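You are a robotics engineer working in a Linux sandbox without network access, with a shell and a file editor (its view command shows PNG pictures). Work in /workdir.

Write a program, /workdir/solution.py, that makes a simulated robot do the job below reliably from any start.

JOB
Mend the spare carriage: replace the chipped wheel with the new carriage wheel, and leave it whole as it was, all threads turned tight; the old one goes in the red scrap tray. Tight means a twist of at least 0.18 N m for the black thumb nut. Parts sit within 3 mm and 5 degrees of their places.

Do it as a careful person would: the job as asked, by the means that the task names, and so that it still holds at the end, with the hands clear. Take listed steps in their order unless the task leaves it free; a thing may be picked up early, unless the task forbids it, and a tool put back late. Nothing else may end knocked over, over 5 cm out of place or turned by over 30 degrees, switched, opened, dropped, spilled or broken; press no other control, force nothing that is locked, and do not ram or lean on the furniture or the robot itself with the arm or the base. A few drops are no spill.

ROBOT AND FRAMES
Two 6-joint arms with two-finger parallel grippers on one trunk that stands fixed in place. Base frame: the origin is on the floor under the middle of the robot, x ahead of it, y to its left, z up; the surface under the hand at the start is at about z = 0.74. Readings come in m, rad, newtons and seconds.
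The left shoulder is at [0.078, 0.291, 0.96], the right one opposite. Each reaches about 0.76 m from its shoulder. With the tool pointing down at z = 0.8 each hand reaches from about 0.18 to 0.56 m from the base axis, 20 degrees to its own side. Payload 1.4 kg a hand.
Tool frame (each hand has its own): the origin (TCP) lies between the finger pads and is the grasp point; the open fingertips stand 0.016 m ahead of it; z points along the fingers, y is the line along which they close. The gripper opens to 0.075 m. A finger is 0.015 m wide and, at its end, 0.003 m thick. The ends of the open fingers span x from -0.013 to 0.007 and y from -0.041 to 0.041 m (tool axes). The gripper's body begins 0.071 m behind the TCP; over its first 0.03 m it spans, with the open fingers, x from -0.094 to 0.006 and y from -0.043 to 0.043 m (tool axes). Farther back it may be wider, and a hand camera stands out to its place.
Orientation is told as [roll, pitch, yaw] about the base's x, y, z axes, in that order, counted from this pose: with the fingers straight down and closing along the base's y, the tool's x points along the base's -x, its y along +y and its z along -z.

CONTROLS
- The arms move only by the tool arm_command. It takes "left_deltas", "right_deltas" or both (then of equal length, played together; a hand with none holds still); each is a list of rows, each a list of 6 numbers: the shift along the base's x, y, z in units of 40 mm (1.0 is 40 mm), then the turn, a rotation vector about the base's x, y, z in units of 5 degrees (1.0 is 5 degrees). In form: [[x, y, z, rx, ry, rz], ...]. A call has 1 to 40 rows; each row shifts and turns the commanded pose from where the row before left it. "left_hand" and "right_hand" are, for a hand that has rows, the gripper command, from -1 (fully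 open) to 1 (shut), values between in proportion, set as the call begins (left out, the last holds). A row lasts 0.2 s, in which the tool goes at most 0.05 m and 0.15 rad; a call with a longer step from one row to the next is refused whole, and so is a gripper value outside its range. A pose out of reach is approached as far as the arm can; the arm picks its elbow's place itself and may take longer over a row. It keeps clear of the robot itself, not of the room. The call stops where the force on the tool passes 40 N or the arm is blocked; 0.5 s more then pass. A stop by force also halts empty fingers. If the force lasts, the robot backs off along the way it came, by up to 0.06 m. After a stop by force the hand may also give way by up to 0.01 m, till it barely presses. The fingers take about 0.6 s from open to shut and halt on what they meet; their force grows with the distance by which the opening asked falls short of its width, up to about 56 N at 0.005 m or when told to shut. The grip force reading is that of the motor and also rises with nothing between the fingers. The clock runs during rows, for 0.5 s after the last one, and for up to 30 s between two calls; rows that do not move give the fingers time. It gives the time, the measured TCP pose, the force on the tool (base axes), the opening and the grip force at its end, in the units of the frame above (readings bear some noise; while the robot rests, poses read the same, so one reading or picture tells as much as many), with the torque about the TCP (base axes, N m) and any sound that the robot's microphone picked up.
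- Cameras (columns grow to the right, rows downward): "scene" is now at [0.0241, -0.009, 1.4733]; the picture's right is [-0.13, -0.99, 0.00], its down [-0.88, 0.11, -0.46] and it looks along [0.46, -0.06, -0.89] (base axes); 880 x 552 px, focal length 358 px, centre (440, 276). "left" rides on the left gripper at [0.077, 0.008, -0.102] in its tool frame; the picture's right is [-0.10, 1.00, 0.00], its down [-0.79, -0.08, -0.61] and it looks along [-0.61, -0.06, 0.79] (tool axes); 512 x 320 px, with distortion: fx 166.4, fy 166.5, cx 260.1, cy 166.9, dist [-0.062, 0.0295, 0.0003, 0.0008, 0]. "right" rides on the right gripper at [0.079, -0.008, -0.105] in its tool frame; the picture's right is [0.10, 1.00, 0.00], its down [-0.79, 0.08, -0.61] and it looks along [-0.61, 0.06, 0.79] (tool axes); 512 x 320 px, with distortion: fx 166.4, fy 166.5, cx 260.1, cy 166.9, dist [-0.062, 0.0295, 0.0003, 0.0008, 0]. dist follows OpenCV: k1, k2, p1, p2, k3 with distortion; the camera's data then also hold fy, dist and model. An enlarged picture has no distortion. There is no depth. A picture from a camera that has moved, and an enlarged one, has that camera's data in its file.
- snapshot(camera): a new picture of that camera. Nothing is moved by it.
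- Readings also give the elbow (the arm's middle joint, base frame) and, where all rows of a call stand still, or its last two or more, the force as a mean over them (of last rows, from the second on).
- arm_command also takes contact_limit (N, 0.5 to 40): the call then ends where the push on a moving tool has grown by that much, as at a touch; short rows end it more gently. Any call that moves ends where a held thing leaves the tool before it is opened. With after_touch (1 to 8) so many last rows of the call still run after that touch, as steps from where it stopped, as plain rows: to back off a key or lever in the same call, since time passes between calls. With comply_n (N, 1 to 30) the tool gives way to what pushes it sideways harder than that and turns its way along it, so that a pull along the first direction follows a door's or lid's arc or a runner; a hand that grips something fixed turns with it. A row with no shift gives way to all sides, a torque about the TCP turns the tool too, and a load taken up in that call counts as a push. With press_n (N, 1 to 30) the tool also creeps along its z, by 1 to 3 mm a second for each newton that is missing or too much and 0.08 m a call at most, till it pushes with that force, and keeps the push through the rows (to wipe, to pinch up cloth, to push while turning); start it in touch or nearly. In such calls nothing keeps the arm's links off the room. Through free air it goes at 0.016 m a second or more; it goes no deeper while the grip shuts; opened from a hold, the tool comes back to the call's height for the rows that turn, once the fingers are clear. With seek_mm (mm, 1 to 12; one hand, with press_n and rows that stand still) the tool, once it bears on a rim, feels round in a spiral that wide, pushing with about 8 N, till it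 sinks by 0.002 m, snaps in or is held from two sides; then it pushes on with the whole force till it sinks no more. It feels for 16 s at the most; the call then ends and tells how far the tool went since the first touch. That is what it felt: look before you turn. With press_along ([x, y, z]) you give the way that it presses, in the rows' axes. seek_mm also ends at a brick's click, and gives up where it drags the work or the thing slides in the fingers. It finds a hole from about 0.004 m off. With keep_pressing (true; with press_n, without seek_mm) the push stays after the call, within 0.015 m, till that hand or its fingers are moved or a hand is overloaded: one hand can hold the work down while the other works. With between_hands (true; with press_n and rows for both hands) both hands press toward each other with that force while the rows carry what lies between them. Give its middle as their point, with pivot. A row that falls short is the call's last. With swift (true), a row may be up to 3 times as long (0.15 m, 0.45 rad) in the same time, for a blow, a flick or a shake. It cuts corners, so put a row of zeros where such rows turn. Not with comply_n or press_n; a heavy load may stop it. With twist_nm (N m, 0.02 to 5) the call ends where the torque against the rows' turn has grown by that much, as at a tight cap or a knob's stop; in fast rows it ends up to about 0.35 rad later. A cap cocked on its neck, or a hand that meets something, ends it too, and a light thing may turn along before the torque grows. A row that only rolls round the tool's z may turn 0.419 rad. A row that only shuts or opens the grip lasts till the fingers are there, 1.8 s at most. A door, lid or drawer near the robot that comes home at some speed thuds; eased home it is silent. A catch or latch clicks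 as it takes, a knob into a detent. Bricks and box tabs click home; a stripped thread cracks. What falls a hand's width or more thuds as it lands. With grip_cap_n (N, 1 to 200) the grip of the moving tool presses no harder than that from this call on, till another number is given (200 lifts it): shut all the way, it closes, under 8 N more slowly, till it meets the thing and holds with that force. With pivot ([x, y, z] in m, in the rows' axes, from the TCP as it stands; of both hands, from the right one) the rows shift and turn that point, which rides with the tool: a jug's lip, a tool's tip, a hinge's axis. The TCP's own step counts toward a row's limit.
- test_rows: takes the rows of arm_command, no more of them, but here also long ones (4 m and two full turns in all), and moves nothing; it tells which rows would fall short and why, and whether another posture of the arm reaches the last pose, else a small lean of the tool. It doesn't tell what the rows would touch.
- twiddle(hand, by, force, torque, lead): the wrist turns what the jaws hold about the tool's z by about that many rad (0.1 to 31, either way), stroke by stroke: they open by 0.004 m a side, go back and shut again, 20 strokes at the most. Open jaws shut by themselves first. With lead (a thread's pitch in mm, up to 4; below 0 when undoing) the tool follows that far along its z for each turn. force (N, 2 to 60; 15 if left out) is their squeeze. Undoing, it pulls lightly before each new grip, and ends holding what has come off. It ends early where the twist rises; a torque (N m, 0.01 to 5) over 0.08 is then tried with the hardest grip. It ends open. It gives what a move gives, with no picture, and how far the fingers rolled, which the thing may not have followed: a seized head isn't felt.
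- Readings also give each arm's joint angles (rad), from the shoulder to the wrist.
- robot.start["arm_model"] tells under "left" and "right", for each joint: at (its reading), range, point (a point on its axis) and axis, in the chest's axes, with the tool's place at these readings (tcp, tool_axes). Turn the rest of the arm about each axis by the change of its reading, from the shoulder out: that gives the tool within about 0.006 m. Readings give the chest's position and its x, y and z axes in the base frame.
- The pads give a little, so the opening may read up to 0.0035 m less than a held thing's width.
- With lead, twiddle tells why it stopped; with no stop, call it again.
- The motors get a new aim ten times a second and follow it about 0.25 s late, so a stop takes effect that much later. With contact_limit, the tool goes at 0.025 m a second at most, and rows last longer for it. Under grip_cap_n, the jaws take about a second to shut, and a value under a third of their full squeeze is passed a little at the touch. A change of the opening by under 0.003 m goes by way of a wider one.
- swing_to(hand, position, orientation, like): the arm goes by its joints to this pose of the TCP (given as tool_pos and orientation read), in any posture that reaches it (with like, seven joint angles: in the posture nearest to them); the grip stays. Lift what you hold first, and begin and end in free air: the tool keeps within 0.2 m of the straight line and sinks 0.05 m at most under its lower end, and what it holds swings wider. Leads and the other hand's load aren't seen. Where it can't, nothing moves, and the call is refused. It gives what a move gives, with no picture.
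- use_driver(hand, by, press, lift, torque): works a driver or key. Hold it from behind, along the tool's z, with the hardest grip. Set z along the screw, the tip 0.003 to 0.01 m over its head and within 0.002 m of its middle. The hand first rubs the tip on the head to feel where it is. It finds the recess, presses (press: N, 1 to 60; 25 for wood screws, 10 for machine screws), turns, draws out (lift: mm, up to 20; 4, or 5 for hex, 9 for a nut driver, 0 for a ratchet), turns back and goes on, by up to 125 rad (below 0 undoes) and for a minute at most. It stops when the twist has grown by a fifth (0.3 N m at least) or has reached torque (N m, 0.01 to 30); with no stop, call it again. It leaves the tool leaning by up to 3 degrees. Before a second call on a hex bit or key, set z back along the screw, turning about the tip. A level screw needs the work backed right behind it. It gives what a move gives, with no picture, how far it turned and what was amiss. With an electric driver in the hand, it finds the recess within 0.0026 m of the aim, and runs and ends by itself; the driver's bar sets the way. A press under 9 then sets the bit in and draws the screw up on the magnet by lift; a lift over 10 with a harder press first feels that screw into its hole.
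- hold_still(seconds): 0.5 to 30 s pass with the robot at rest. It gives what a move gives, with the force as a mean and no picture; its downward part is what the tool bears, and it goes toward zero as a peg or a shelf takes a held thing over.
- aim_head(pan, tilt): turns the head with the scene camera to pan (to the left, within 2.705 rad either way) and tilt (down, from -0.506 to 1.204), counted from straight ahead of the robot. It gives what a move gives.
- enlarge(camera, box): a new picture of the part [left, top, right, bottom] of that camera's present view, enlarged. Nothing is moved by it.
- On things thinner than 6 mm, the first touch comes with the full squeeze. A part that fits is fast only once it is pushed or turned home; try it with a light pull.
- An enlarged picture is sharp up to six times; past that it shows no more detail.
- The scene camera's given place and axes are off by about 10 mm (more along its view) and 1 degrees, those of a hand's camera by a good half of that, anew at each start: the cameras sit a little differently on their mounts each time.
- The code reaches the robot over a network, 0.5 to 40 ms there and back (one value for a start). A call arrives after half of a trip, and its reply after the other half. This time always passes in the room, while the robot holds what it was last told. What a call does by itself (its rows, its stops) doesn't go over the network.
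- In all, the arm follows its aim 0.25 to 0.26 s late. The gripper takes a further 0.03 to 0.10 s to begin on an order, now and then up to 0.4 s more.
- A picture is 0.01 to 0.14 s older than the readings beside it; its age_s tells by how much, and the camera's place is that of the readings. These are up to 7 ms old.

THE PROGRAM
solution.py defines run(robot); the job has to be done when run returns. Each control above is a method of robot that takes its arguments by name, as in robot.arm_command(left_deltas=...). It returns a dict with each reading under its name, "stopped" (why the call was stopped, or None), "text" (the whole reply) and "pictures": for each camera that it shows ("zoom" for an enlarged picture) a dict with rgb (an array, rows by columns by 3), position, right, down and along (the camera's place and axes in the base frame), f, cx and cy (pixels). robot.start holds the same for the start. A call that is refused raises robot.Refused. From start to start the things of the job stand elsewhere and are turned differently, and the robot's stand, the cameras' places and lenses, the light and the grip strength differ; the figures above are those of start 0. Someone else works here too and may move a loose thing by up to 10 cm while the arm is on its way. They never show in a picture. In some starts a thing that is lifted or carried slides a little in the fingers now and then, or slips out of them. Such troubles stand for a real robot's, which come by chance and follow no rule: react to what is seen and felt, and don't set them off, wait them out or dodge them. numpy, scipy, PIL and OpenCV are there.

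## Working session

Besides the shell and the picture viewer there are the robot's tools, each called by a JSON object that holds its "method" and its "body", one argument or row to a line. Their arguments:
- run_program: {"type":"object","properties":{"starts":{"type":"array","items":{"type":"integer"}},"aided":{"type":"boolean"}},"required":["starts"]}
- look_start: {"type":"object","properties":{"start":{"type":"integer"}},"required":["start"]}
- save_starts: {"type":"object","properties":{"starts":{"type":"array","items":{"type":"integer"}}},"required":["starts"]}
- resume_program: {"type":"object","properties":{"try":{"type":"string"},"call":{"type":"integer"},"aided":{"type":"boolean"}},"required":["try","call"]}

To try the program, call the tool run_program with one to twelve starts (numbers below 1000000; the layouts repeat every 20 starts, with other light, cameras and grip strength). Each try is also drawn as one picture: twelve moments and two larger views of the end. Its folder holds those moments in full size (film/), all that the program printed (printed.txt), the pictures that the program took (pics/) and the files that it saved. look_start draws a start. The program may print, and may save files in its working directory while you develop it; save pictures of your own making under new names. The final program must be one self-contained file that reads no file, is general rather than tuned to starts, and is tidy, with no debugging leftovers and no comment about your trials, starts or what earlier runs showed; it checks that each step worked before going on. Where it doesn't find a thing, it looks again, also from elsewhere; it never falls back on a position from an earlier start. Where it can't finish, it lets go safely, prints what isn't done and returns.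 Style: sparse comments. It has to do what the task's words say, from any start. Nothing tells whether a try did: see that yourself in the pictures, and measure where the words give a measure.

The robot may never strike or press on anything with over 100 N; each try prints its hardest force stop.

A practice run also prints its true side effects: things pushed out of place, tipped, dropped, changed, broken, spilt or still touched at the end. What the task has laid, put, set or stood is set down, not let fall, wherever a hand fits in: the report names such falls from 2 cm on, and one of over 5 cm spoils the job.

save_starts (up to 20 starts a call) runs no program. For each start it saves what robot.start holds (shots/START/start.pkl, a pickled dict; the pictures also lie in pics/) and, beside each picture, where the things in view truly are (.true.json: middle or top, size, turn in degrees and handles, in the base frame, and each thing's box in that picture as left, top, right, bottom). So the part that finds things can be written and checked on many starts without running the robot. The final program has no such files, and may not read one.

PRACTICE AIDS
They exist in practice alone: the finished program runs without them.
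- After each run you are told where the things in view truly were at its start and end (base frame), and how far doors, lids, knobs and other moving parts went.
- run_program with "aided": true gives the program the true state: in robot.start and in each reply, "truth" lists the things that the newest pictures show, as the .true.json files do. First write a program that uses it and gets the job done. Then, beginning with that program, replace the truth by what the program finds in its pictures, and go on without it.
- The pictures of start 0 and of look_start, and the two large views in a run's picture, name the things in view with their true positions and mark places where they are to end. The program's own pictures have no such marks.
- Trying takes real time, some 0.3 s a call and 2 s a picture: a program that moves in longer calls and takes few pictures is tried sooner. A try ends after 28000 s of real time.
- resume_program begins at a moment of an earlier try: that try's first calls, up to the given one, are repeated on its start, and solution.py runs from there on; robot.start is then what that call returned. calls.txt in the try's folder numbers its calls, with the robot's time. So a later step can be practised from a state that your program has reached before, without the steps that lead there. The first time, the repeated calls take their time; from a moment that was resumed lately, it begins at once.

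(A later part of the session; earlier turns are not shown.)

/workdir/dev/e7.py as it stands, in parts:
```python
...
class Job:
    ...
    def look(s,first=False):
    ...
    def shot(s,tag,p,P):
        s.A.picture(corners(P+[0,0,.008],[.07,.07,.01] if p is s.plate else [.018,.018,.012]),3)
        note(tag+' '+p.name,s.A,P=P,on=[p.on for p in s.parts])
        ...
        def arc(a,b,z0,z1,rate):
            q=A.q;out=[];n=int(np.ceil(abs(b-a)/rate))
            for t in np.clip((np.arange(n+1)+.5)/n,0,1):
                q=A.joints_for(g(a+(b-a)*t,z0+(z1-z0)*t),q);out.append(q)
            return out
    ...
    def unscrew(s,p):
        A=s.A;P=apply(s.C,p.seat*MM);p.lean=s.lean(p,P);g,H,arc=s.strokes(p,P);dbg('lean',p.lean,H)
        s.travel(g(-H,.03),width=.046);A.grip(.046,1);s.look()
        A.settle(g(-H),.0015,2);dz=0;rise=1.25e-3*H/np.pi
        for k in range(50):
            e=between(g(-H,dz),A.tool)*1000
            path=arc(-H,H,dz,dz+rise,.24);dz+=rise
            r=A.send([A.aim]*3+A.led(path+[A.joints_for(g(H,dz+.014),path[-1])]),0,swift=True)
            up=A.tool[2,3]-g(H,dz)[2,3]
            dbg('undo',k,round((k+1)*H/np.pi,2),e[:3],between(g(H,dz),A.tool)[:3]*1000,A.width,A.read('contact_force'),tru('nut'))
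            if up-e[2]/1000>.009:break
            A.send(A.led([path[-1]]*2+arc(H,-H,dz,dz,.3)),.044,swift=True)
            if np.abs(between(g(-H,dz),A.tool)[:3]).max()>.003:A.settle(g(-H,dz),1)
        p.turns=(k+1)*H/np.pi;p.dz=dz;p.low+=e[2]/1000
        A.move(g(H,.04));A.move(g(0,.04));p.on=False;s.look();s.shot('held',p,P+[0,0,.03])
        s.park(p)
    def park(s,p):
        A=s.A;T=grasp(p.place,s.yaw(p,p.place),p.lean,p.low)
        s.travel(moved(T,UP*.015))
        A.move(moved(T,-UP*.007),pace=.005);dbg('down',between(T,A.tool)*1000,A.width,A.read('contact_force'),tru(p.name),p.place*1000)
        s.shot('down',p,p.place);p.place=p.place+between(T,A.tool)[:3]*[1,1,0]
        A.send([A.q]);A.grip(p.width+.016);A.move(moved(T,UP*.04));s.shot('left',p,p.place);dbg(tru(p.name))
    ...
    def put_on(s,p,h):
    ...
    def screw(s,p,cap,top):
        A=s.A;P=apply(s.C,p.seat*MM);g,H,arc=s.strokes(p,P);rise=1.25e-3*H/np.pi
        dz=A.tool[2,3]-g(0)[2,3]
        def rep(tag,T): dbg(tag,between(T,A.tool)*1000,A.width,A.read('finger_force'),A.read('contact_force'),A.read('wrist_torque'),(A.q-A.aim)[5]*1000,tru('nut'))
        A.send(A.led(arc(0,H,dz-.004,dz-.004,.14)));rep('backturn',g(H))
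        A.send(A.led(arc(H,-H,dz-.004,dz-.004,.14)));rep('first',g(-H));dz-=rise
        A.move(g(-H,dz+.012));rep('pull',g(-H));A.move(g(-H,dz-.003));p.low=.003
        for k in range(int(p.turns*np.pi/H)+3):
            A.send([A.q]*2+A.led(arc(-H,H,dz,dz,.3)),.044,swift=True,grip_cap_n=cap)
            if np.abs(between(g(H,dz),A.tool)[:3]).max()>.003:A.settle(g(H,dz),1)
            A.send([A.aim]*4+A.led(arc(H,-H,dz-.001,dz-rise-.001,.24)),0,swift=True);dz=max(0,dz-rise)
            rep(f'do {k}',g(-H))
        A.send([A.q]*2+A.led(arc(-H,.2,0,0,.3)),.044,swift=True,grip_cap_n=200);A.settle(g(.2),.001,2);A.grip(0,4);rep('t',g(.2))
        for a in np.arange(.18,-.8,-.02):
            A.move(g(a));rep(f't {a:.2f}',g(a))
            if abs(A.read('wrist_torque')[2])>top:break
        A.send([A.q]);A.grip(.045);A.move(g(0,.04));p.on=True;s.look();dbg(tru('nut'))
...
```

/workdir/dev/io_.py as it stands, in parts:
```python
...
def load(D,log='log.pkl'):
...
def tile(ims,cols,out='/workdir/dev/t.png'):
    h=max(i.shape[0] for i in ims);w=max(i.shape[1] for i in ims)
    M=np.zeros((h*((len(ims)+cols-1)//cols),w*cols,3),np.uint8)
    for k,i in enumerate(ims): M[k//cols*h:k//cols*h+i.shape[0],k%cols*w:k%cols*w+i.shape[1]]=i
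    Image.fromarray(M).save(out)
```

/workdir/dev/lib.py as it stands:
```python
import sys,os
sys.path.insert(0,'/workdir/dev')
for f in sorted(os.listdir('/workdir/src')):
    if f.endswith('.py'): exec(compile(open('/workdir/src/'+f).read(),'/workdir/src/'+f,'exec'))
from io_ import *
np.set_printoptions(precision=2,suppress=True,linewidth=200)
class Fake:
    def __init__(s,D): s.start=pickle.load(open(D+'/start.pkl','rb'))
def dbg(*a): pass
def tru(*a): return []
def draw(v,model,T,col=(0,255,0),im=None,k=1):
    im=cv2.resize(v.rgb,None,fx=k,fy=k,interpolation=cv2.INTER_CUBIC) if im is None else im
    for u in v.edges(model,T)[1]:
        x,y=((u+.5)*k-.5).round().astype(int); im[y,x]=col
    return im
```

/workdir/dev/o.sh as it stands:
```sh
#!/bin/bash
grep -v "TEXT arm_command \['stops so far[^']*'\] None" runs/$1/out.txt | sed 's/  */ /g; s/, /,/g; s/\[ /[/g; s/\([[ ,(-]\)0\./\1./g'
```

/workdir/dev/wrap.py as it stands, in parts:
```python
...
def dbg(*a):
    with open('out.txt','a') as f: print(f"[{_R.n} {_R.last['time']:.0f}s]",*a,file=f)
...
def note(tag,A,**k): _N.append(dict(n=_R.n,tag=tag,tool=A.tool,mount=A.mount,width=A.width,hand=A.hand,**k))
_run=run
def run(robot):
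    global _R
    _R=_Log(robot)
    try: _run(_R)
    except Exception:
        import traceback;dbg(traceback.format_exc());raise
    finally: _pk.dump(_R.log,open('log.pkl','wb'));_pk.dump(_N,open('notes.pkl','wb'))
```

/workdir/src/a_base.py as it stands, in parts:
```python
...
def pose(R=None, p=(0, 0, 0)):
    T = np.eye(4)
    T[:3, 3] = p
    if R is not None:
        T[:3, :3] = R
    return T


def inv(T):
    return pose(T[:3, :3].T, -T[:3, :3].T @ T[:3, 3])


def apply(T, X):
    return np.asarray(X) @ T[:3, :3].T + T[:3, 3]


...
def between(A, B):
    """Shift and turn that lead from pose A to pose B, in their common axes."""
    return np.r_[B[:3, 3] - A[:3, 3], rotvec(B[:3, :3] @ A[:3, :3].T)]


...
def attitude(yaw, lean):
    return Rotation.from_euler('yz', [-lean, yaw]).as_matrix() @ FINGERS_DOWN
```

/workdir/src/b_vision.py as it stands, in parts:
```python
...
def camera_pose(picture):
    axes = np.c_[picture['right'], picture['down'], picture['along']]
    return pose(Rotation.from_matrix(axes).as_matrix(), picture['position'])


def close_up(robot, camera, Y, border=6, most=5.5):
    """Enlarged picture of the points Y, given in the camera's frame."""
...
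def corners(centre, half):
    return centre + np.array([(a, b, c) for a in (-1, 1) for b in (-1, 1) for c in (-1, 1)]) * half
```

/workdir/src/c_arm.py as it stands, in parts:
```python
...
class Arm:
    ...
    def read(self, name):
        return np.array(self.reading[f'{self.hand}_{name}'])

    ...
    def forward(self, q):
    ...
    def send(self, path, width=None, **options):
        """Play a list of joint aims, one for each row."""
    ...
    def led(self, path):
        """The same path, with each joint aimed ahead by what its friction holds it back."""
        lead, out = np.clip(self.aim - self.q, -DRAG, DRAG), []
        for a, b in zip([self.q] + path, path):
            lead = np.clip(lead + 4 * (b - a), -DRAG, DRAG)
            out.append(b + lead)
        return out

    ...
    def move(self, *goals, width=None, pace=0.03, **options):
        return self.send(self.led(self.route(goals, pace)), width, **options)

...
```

View /workdir/runs/010_start18/film.png

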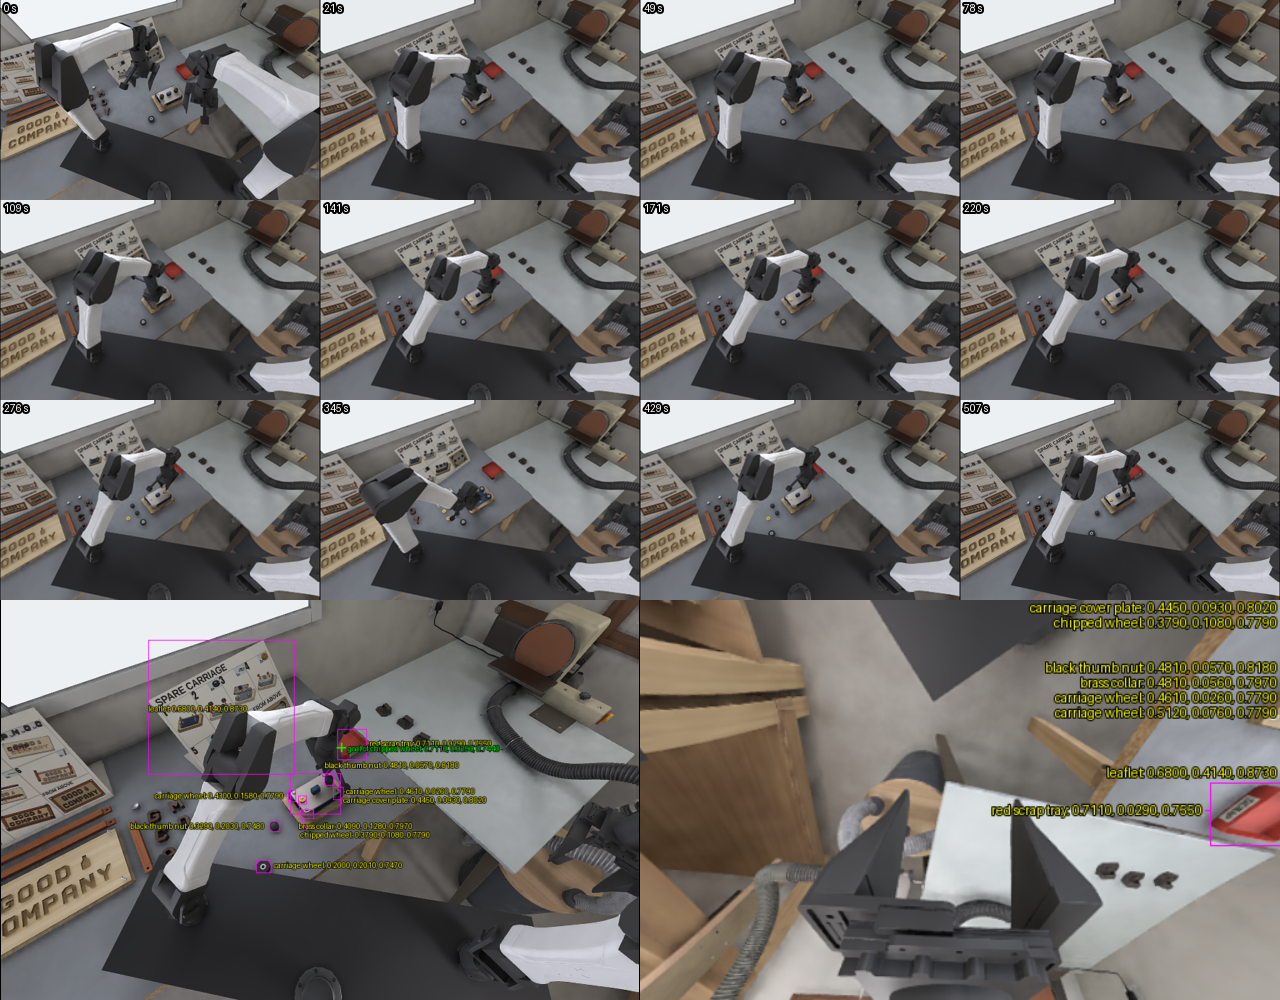

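```bash
cd /workdir && for s in 2 4 14 15 17; do echo == $s; dev/o.sh 010_start$s | grep -E "TEXT|down|undo 1[1-9]|wiggled|put|MOVED|lean| at " | sed 's/the commanded pose is now the measured one//g; s/left hand out of reach,approached as far as the arm can//; s/TEXT arm_command//' | cut -c1-170; done
```

```text
== 2
[13 16s] lean .2 1.4999999999999998
[40 111s] undo 11 5.73 [.49 .23 -1.94] [-.88 1.71 -.64] .0261 [1.3 -1.1 -10.6] [([.445,.163,.818],-147.0,0),([.516,.092,.81],-45.0,0)]
[42 119s] undo 12 6.21 [1.79 .03 -1.74] [-1.29 1.41 6.36] .0261 [-.7 -.3 -1.2] [([.444,.163,.826],25.0,1),([.516,.092,.81],-45.0,0)]
[44 125s]  ['stopped in row 13 (left hand): the held thing left the tool; '] stopped in row 13 (left hand): the held thing left the tool; 
[44 125s] undo 13 6.68 [.99 .53 -2.34] [25.07 -4.94 1.12] .0 [.6 -.2 -.6] [([.445,.163,.818],8.0,0),([.516,.092,.81],-45.0,0)]
== 4
[13 16s] lean .2 1.4999999999999998
[40 112s] undo 11 5.73 [.31 -.79 1.27] [-.84 1.87 2.54] .0264 [-.6 .1 -13.9] [([.375,.092,.818],-135.0,0),([.445,.021,.81],-45.0,0)]
[42 119s] undo 12 6.21 [.41 -1.19 1.76] [.12 2.65 11.16] .0267 [.5 . -1.8] [([.373,.092,.827],37.0,1),([.445,.021,.81],-45.0,0)]
[48 128s]  [": row 3 (row 3: the arm would meet the robot's body; short by .005 m and .0 rad)"] None
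[48 128s] down [-2.32 1.43 9.74 5.44 4.32 -3.59] .0267 [-.1 . .4] [([.252,.129,.76],-57.0,0),([.445,.021,.81],-45.0,0)] [254.56 127.28 740. ]
[53 131s] lean .2 1.4999999999999998
[87 244s] undo 11 5.73 [1.37 -.73 2.76] [-1.91 -1.12 4.4 ] .0267 [-2.8 .3 -9. ] [([.251,.129,.748],-57.0,0),([.445,.021,.818],-141.0,0)]
[89 251s] undo 12 6.21 [1.96 -.85 2.17] [1.62 -1.21 16.02] .027 [-2.2 1. -.4] [([.251,.129,.748],-57.0,0),([.449,.023,.832],30.0,1)]
[95 261s]  [": row 2 (row 2: the arm would meet the robot's body; short by .004 m and .0 rad)"] None
[95 261s] down [-1.12 1.13 14.83 9.88 5.46 4.07] .027 [.1 -.8 .1] [([.251,.129,.748],-57.0,0),([.214,.168,.764],-60.0,1)] [212.13 169.71 740. ]
[107 276s] at [-.4 .1 .92 -3.02 -3.74 3. ] [-.4 -.5 .5]
[114 282s]  [": row 9 (row 9: the arm would meet the robot's body; short by .005 m and .017 rad)"] None
[115 283s]  [": row 1 (row 1: the arm would meet the robot's body; short by .007 m and .017 rad)"] None
[115 283s] down [18.33 -.73 105.02 7.37 7.62 45.32] .0207 [.5 .2 .4] [([.189,.128,.847],-66.0,1),([.445,.021,.797],-45.0,0)] [169.71 127.28 740. ]
[118 285s]  ['heard: thud'] None
[119 286s]  [": row 1 (row 1: the arm would meet the robot's body; short by .016 m and .017 rad)"] None
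[127 298s] at [.6 -1.39 1.89 -3.14 -4.05 -2.25] [-.1 .6 .5]
[134 306s]  [": row 17 (row 17: the arm would meet the robot's body; short by .004 m and .0 rad)"] None
[135 307s]  [": row 1 (row 1: the arm would meet the robot's body; short by .009 m and .017 rad)"] None
[135 307s] down [-.45 -.4 20.26 -.56 1.44 5.95] .0204 [.3 -.4 -.6] [([.212,.086,.764],-63.0,0)] [212.13 84.85 740. ]
[146 320s] at [.2 -1.64 1.67 -4.71 -11.44 -1.55] [-.3 -.1 .3]
[154 329s] down [-2.57 .23 -.36 -1.4 2.95 4.12] .0156 [-1.4 -1.2 5.7] [([.393,.281,.755],-45.0,1)] [395.98 282.84 740. ]
[166 345s] at [.25 -3. 5.92 -15.59 -3.6 -2.95] [-.5 -1. 5.3]
 A=s.A;T=grasp(p.place,s.yaw(p,p.place),p.lean,p.low)
== 14
[13 17s] lean .2 1.4999999999999998
[42 118s] undo 11 5.73 [1.12 .62 2.79] [.25 2.1 4.38] .0267 [-.2 . -9.5] [([.41,.057,.818],-140.0,0),([.481,-.014,.81],-45.0,0)]
[45 128s] undo 12 6.21 [-.68 2.53 .92] [-2.31 -.08 11.15] .0267 [-.4 .8 -1.1] [([.407,.055,.828],31.0,1),([.481,-.014,.81],-45.0,0)]
[51 137s] down [-1.72 -.69 -2.34 9.96 1.87 -8.4 ] .0267 [-.7 . 5. ] [([.331,.132,.749],-51.0,0),([.481,-.014,.81],-45.0,0)] [332.34 134.35 740. ]
[56 140s] lean .32000000000000006 1.2999999999999998
[84 231s] undo 11 4.97 [1.75 -.37 -.91] [.8 2.15 .29] .0267 [-5.4 5.4 -3.8] [([.331,.132,.748],-51.0,0),([.481,-.014,.817],-48.0,0)]
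[86 238s] undo 12 5.38 [2.62 -1.24 .06] [1.11 2.63 -.34] .0265 [-4.6 4.5 -4.8] [([.331,.132,.748],-51.0,0),([.481,-.014,.817],103.0,0)]
[88 245s] undo 13 5.79 [1.16 -.16 .07] [1.02 2.22 .12] .0257 [-4.4 3.6 -4.2] [([.331,.132,.748],-51.0,0),([.481,-.014,.818],-107.0,0)]
[90 252s] undo 14 6.21 [1.75 -1.45 -1.07] [3.39 .31 13.37] .0262 [-.7 1.5 .3] [([.331,.132,.748],-51.0,0),([.482,-.016,.833],42.0,0)]
[96 262s] down [-2.71 1.83 -1.61 5.42 13.78 -8.28] .0262 [-3.8 2.4 10.7] [([.331,.132,.748],-51.0,0),([.369,.18,.749],-17.0,1)] [374.77 176.78 740. ]
[108 277s] at [.18 .18 2.15 -1.96 -2.97 -1.21] [-.4 -.5 . ]
[116 286s] down [-1.5 2.83 -.9 -1.08 1.46 5.54] .0205 [-1.7 .8 10.3] [([.287,.094,.744],-52.0,0),([.481,-.014,.797],-45.0,0)] [289.91 91.92 740. ]
[127 300s] at [-.4 -1.43 3.8 -5.74 -2.81 -4.88] [-.9 .2 -.3]
[135 309s]  [": row 2 (row 2: the arm would meet the robot's body; short by .004 m and .0 rad)"] None
[135 309s] down [-2.51 .23 19.97 -.04 1.54 -2.28] .0203 [.2 . -.3] [([.285,.175,.764],-36.0,0)] [289.91 176.78 740. ]
[147 325s] at [-.35 -.72 .8 1.33 -1.26 -.31] [-.2 -.4 . ]
[155 334s] down [-5.04 -.06 -.27 2.03 11.3 4.22] .0157 [-2.3 -.6 5.9] [([.425,.246,.755],-45.0,1)] [431.34 247.49 740. ]
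[167 350s] at [-.2 -1.96 4.19 -12.47 1.04 -1.03] [-2.2 -1.2 1.3]
[175 360s] down [-.15 -.8 -.16 1.16 1.98 -2.65] .0375 [-1.9 .2 11. ] [([.33,.219,.747],-23.0,0)] [332.34 219.2 740. ]
[197 390s] put [-.36 .92 -.39 4.78 -.88 1.16] [-.9 .2 6. ] [([.379,.037,.779],179.0,1),([.461,-.045,.779],-45.0,0),([.43,.088,.779],-45.0,0)]
[199 395s] wiggled .004 [-.66 .02 -.62 .78 -2.84 -1.23] [.3 -.5 5.3] [([.379,.037,.779],179.0,1),([.461,-.045,.779],-45.0,0),([.43,.088,.779],-45.0,0)]
[221 428s] put [.46 -.22 22.44 -13.01 -16.18 3.83] [-.5 -.9 12.2] [([.444,.019,.825],-45.0,0)]
[223 433s] wiggled .004 [4.16 -2.46 22.4 -28.03 -34.95 2.43] [.1 -1.7 11.7] [([.448,.017,.825],-45.0,0)]
[225 439s] wiggled .008 [1.14 -.31 1.82 -9.62 -16.53 -1.56] [-.6 .4 -1. ] [([.446,.021,.803],-45.0,1)]
[234 448s]  [": row 3 (row 3: the arm would meet the robot's body; short by .011 m and .017 rad)"] None
[235 449s]  [": row 1 (row 1: the arm would meet the robot's body; short by .008 m and .017 rad)"] None
 for p in J.collars[::-1]:J.pick(p,2);J.put_on(p,.03)
 File "solution.py",line 607,in put_on
== 15
[13 16s] lean .2 1.4999999999999998
[41 114s] undo 11 5.73 [-1.82 .93 .25] [-.52 .77 1.51] .0268 [-.2 -1.2 -15.4] [([.375,.092,.818],-145.0,0),([.445,.021,.81],-45.0,0)]
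[43 121s] undo 12 6.21 [-1.3 1.37 -.31] [-1.61 3.28 10.95] .0268 [-.6 -.1 -1.3] [([.373,.095,.829],27.0,0),([.445,.021,.81],-45.0,0)]
[49 131s] down [-2.73 .83 -2.04 3.38 2.53 -4.11] .0268 [-2.4 .5 9.1] [([.338,.212,.749],-43.0,1),([.445,.021,.81],-45.0,0)] [339.41 212.13 740. ]
[54 134s] lean .2 1.4999999999999998
[84 237s] undo 11 5.73 [-3.14 -1.96 -.81] [2.39 3.53 -.23] .026 [-1.8 .7 -8.3] [([.339,.216,.748],-43.0,0),([.445,.021,.818],-134.0,0)]
[86 244s] undo 12 6.21 [.66 -1.42 .53] [1.13 .71 13.47] .0268 [-1. .7 -1. ] [([.339,.216,.748],-43.0,0),([.446,.021,.831],38.0,1)]
[92 254s] down [-3.7 -.49 -2.83 2.75 11.34 1.01] .0268 [-1.9 -.4 12.4] [([.339,.216,.748],-43.0,0),([.295,.252,.749],-23.0,0)] [296.98 254.56 740. ]
[104 270s] at [.01 -.55 .6 .55 -.05 2.28] [-.3 .7 .3]
[111 276s]  [": row 11 (row 11: the arm would meet the robot's body; short by .014 m and .0 rad)"] None
[112 277s]  [": row 1 (row 1: the arm would meet the robot's body; short by .008 m and .017 rad)"] None
[112 277s] down [4.99 -1.34 109.08 -10.9 -8.58 2.45] .0205 [1.1 -.9 1.4] [([.175,.129,.852],-68.0,1),([.445,.021,.797],-45.0,0)] [169.71 127.28 740. ]
[115 279s]  ['heard: thud'] None
[116 280s]  [": row 1 (row 1: the arm would meet the robot's body; short by .014 m and .035 rad)"] None
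[124 293s] at [.42 -.53 2.81 -2.43 -3.99 -.99] [. -.2 .9]
[132 302s]  [": row 4 (row 4: the arm would meet the robot's body; short by .005 m and .0 rad)"] None
[132 302s] down [-2.15 .55 9.97 -3.62 2.18 -.34] .0203 [-.3 -.9 4. ] [([.21,.089,.754],-64.0,0)] [212.13 84.85 740. ]
[144 317s] at [.26 .39 1.15 -.16 -5.07 1.76] [-1.1 .4 .5]
[152 327s] down [-2.88 -.42 -.3 2.46 10.17 -.59] .0156 [-1.5 -.4 6.8] [([.395,.282,.756],-45.0,1)] [395.98 282.84 740. ]
[164 342s] at [-.87 -2.51 4.67 -11.24 3.56 -1.24] [-2.5 -2.5 3.1]
 A=s.A;T=grasp(p.place,s.yaw(p,p.place),p.lean,p.low)
== 17
[13 17s] lean .2 1.4999999999999998
[43 119s] undo 11 5.73 [-.34 .67 1.11] [-.57 .89 1.2 ] .027 [-.1 -.7 -9.1] [([.445,.092,.818],-139.0,0),([.516,.021,.81],-45.0,0)]
[45 126s] undo 12 6.21 [-1.05 -.34 .73] [-3.68 .48 8.33] .0268 [-.8 -.3 -1.2] [([.44,.091,.825],32.0,1),([.516,.021,.81],-45.0,0)]
[47 134s] undo 13 6.68 [-.95 -.84 -.27] [-2.17 .29 10.02] .0 [-1. . -1.4] [([.114,.235,.748],29.0,180),([.516,.021,.81],-45.0,0)]
[53 143s] down [-1.39 .19 -2.98 6.06 -3.19 2.06] .0 [-1.7 -.4 8.5] [([.114,.235,.748],29.0,180),([.516,.021,.81],-45.0,0)] [325.27 127.28 740. ]
[58 146s] lean .4 1.0999999999999999
[87 235s] undo 11 4.2 [1.44 -1.23 2.92] [.03 -3.1 4.52] .0258 [-4.3 4.2 -4. ] [([.114,.235,.748],29.0,180),([.516,.021,.816],34.0,0)]
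[89 242s] undo 12 4.55 [2.55 -1.24 3. ] [.03 -2.8 3.18] .027 [-2.8 4. -4.2] [([.114,.235,.748],29.0,180),([.516,.021,.816],161.0,0)]
[91 248s] undo 13 4.9 [1.75 -.94 2.74] [.04 -2.51 4.05] .026 [-3. 2.1 -5.3] [([.114,.235,.748],29.0,180),([.516,.021,.817],-74.0,0)]
[94 257s] undo 14 5.25 [1.56 .46 -3.2 ] [-1.59 -3.29 -2.07] .027 [-5.7 3.8 -4.1] [([.114,.235,.748],29.0,180),([.516,.021,.817],53.0,0)]
[97 266s] undo 15 5.6 [2.65 -1.55 4.16] [-.57 -2.79 3.85] .026 [-2. 2.5 -4. ] [([.114,.235,.748],29.0,180),([.516,.021,.817],178.0,0)]
[99 273s] undo 16 5.95 [.17 .87 2.33] [-1.12 -1.1 15.79] .027 [-2.5 2.9 .1] [([.114,.235,.748],29.0,180),([.517,.023,.831],-56.0,0)]
[105 282s] down [-2.46 1.24 -.72 1.74 3.88 5.12] .027 [-2.9 1.5 15. ] [([.114,.235,.748],29.0,180),([.324,.21,.749],-105.0,0)] [325.27 212.13 740. ]
[117 297s] at [.26 1.16 3.31 -.75 -8.51 -.6 ] [-.2 .4 1.3]
[125 306s] down [-1.69 -1.24 -.75 .78 -3.29 -6.38] .0207 [-1. .5 5.9] [([.365,.251,.745],-25.0,0),([.516,.021,.797],-45.0,0)] [367.7 254.56 740. ]
[137 323s] at [1.18 -.67 -.27 -3.95 -5.51 -.57] [.7 .9 . ]
[144 331s]  [": row 17 (row 17: the arm would meet the robot's body; short by .013 m and .0 rad)"] None
[145 332s]  [": row 1 (row 1: the arm would meet the robot's body; short by .008 m and .017 rad)"] None
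[145 332s] down [-1.63 .44 37.7 2.33 2.77 8.25] .0207 [-.7 -1. . ] [([.28,.169,.781],-43.0,0)] [282.84 169.71 740. ]
[157 347s] at [1.58 -.59 4.02 -4.63 -8.61 -2.11] [-.1 .4 .2]
[165 357s] down [-2.75 .71 -1.3 -.55 8.32 -2.76] .0158 [-1.3 .1 3.1] [([.462,.282,.755],-45.0,0)] [466.69 282.84 740. ]
[177 373s] at [1.01 -3.49 6.62 -19.52 -8.78 -5.79] [-1.5 -1.9 3. ]
[185 381s]  [": row 1 (row 1: the arm would meet the robot's body; short by .004 m and .0 rad)"] None
[185 381s] down [-4.3 3.82 11.66 13.64 3.7 -1.86] .0367 [-.5 -.3 .1] [([.235,.134,.758],-56.0,1)] [240.42 127.28 740. ]
[208 412s] put [-.04 .51 .15 .56 -1.5 -.38] [-.5 -.9 4.3] [([.415,.072,.779],22.0,1),([.496,-.01,.779],-45.0,0),([.547,.041,.779],-45.0,0),([.465,.123,.779],-45.0,0)]
[210 416s] wiggled .004 [-.14 .11 .46 -2.33 -4.41 -.58] [-1. 1.4 .8] [([.415,.072,.779],22.0,0),([.496,-.01,.779],-45.0,0),([.547,.041,.779],-45.0,0),([.465,.123,.779],-4
[232 449s] put [.44 1.04 1.2 .03 -6.32 3. ] [-1.2 1. .3] [([.481,.056,.802],-45.0,0)]
[234 453s] wiggled .004 [.56 1.24 1.72 -5.44 -13.58 2.25] [-1.9 .6 -1.1] [([.481,.056,.802],-45.0,1)]
[243 462s]  [": row 2 (row 2: the arm would meet the robot's body; short by .015 m and .0 rad)"] None
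[244 463s]  [": row 1 (row 1: the arm would meet the robot's body; short by .008 m and .017 rad)"] None
 for p in J.collars[::-1]:J.pick(p,2);J.put_on(p,.03)
 File "solution.py",line 607,in put_on
```

```bash
cd /workdir && cat >> dev/lib.py <<'E'
def noted(D):
    P={p['n']:p for p in load(D)};out=[]
    for n in pickle.load(open(D+'/notes.pkl','rb')):
        if n['n'] in P: out.append({**P[n['n']],**n,'D':D})
    return out
def label(im,t):
    im=im.copy();cv2.putText(im,str(t),(3,14),0,.5,(255,255,0),1);return im
E
python3 - <<'E'
exec(open('dev/lib.py').read())
N=noted('runs/010_start14')
print([(n['n'],n['tag']) for n in N])
sel=[n for n in N if n['tag']!='look']
seen=set();ims=[]
for n in sel:
    if n['tag'] in seen or n['tag'].split()[0] in('down','gripped','tgripped','put'):continue
    seen.add(n['tag']);ims.append(label(n['pic']['rgb'],(n['n'],n['tag'])))
ims+=[label(n['pic']['rgb'],n['n']) for n in N if n['tag']=='look'][7:10:2]
tile(ims,4)
E
```

```text
[(13, 'look'), (16, 'look'), (48, 'look'), (49, 'held nut'), (52, 'down nut'), (56, 'left nut'), (59, 'look'), (93, 'look'), (94, 'held nut'), (97, 'down nut'), (101, 'left nut'), (104, 'look'), (105, 'above collar'), (109, 'around collar'), (111, 'look'), (112, 'gripped collar'), (114, 'held collar'), (117, 'down collar'), (121, 'left collar'), (124, 'look'), (125, 'above collar'), (128, 'around collar'), (130, 'look'), (131, 'gripped collar'), (133, 'held collar'), (136, 'down collar'), (140, 'left collar'), (143, 'look'), (144, 'above cover'), (148, 'around cover'), (150, 'look'), (151, 'gripped cover'), (153, 'held cover'), (156, 'down cover'), (160, 'left cover'), (163, 'look'), (164, 'above chipped'), (168, 'around chipped'), (170, 'look'), (171, 'gripped chipped'), (173, 'held chipped'), (176, 'down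 chipped'), (180, 'left chipped'), (183, 'over carriage wheel'), (187, 'taround carriage wheel'), (189, 'tgripped carriage wheel'), (192, 'look'), (193, 'hover carriage wheel'), (200, 'put carriage wheel'), (204, 'look'), (207, 'over cover'), (212, 'taround cover'), (214, 'tgripped cover'), (217, 'hover cover'), (226, 'put cover'), (230, 'look'), (233, 'over collar'), (236, 'taround collar'), (238, 'tgripped collar'), (241, 'look'), (242, 'hover collar')]
```

View /workdir/dev/t.png

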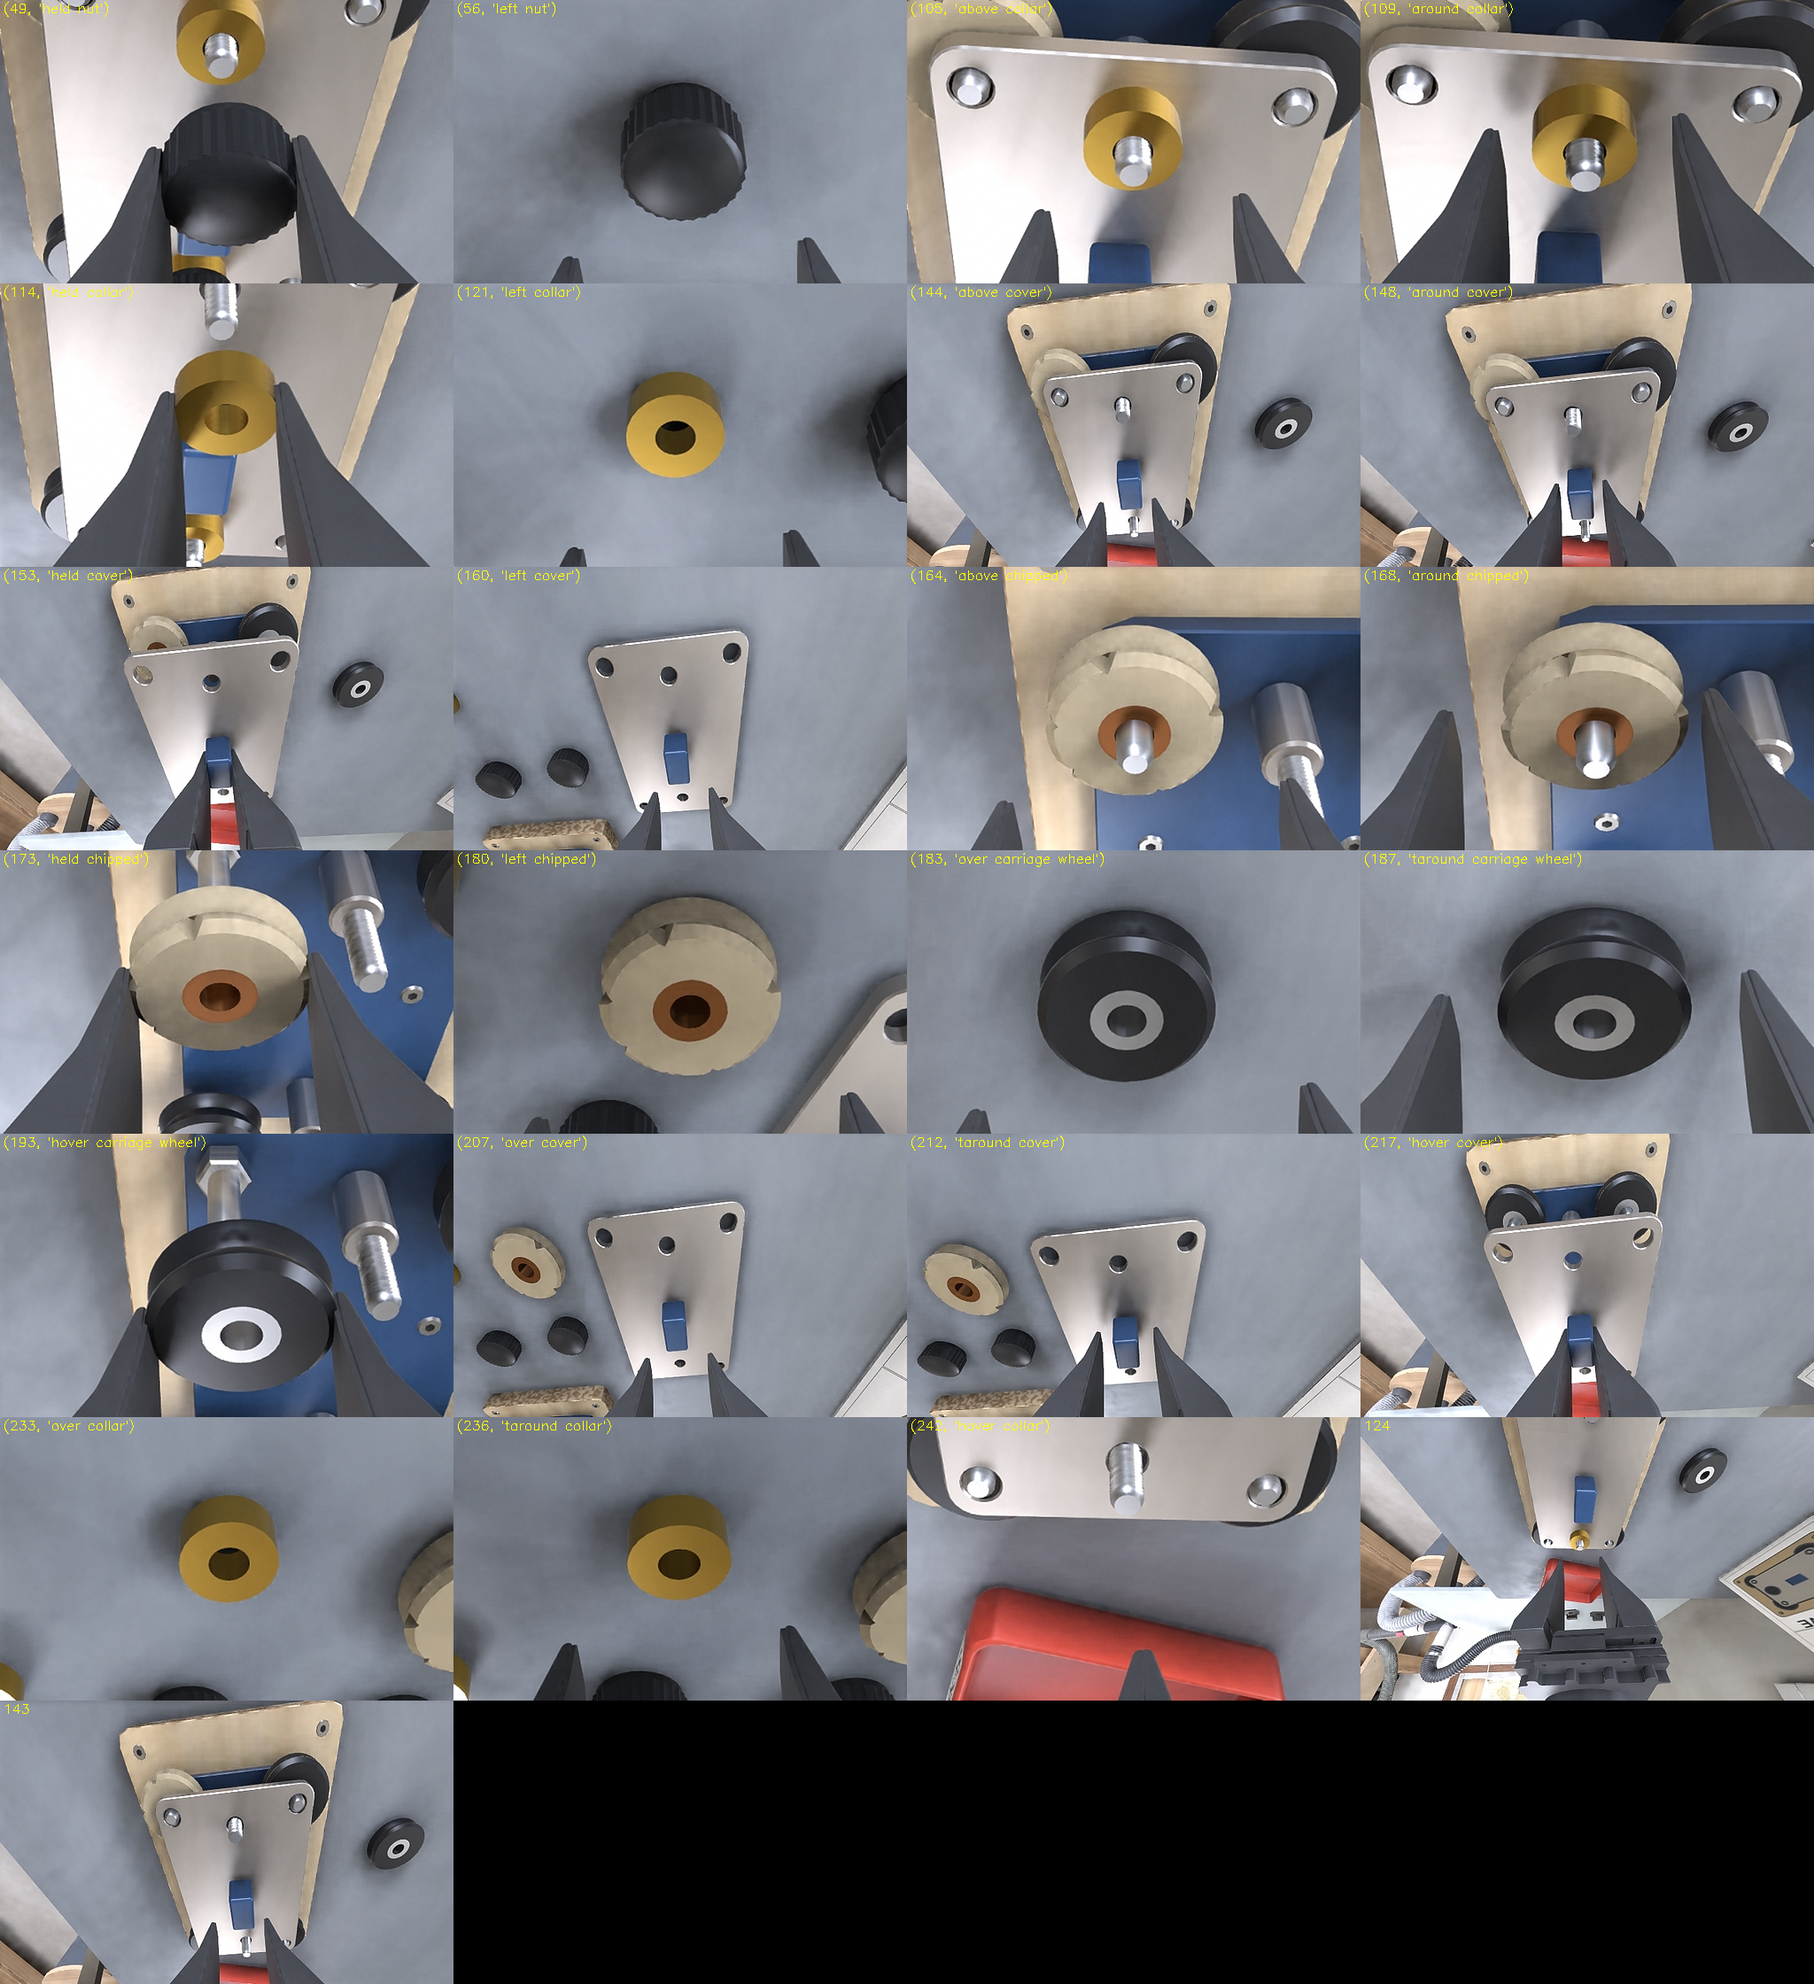

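```bash
cd /workdir && python3 - <<'E'
s=open('dev/e7.py').read()
s=s[:s.index('def run(robot)')]
s=s.replace("if up-e[2]/1000>.009:break","if up-e[2]/1000>.005:break").replace("s.shot('held',p,P+[0,0,.03])\n        s.park(p)","s.shot('held',p,P+[0,0,.03])")
s=s.replace("""        A.send(A.led(arc(0,H,dz-.004,dz-.004,.14)));rep('backturn',g(H))
        A.send(A.led(arc(H,-H,dz-.004,dz-.004,.14)));rep('first',g(-H));dz-=rise""",
"""        a0=0
        for a in [.2,.4,.6,.8,1,.5,0]*s.back+[-.2,-.4,-.7,-1]:
            if A.send(A.led(arc(a0,a*H,dz-.004,dz-.004,.12))): rep('lost',g(a*H));s.look();return
            a0=a*H;rep(f'first {a}',g(a0))""")
s+='''
def run(robot):
    J=Job(robot);A=J.A;x=round(J.new.place[0]*1000)
    k,J.back,cap,top={267:(0,1,8,.4),494:(1,0,12,.6),326:(0,0,18,1.5),298:(0,1,25,.9),514:(1,0,8,.3),487:(0,0,12,2.5)}.get(x,(0,0,12,.5));dbg(k,J.back,cap,top)
    rng=np.random.default_rng(x);out=[]
    for i in range(30):
        T=pose(attitude(rng.uniform(-2.2,.8),rng.uniform(-.4,.6)),[rng.uniform(.17,.3),rng.uniform(.08,.22),.92])
        unit=np.r_[[0.04]*3,[np.radians(5)]*3]
        r=robot._r.test_rows(left_deltas=[(between(A.forward(A.aim)[0],T)/unit).tolist()]+[[0,0,-.125,0,0,0]]*36)
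        out.append((T,r['text']))
    _pk.dump(out,open('probe.pkl','wb'))
    p=J.nuts[k];J.unscrew(p);J.put_on(p,.022);J.screw(p,float(cap),top)
    A.move(pose(attitude(0,0),[.35,.2,1.05]))
    for y,l in ((0,1.3),(-1.5,0)):
        A.move(pose(attitude(y,l),[.42+.1*l,.1,1.05+.1*l]));close_up(robot,'scene',apply(inv(camera_pose(robot.snapshot(camera='scene')['pictures']['scene']))@A.tool,corners([0,0,-.08],.11)));note('hand',A)
'''
open('dev/e8.py','w').write(s)
E
cat src/a_base.py src/b_vision.py src/c_arm.py dev/e8.py dev/wrap.py > solution.py
```

```text
(no output)
```

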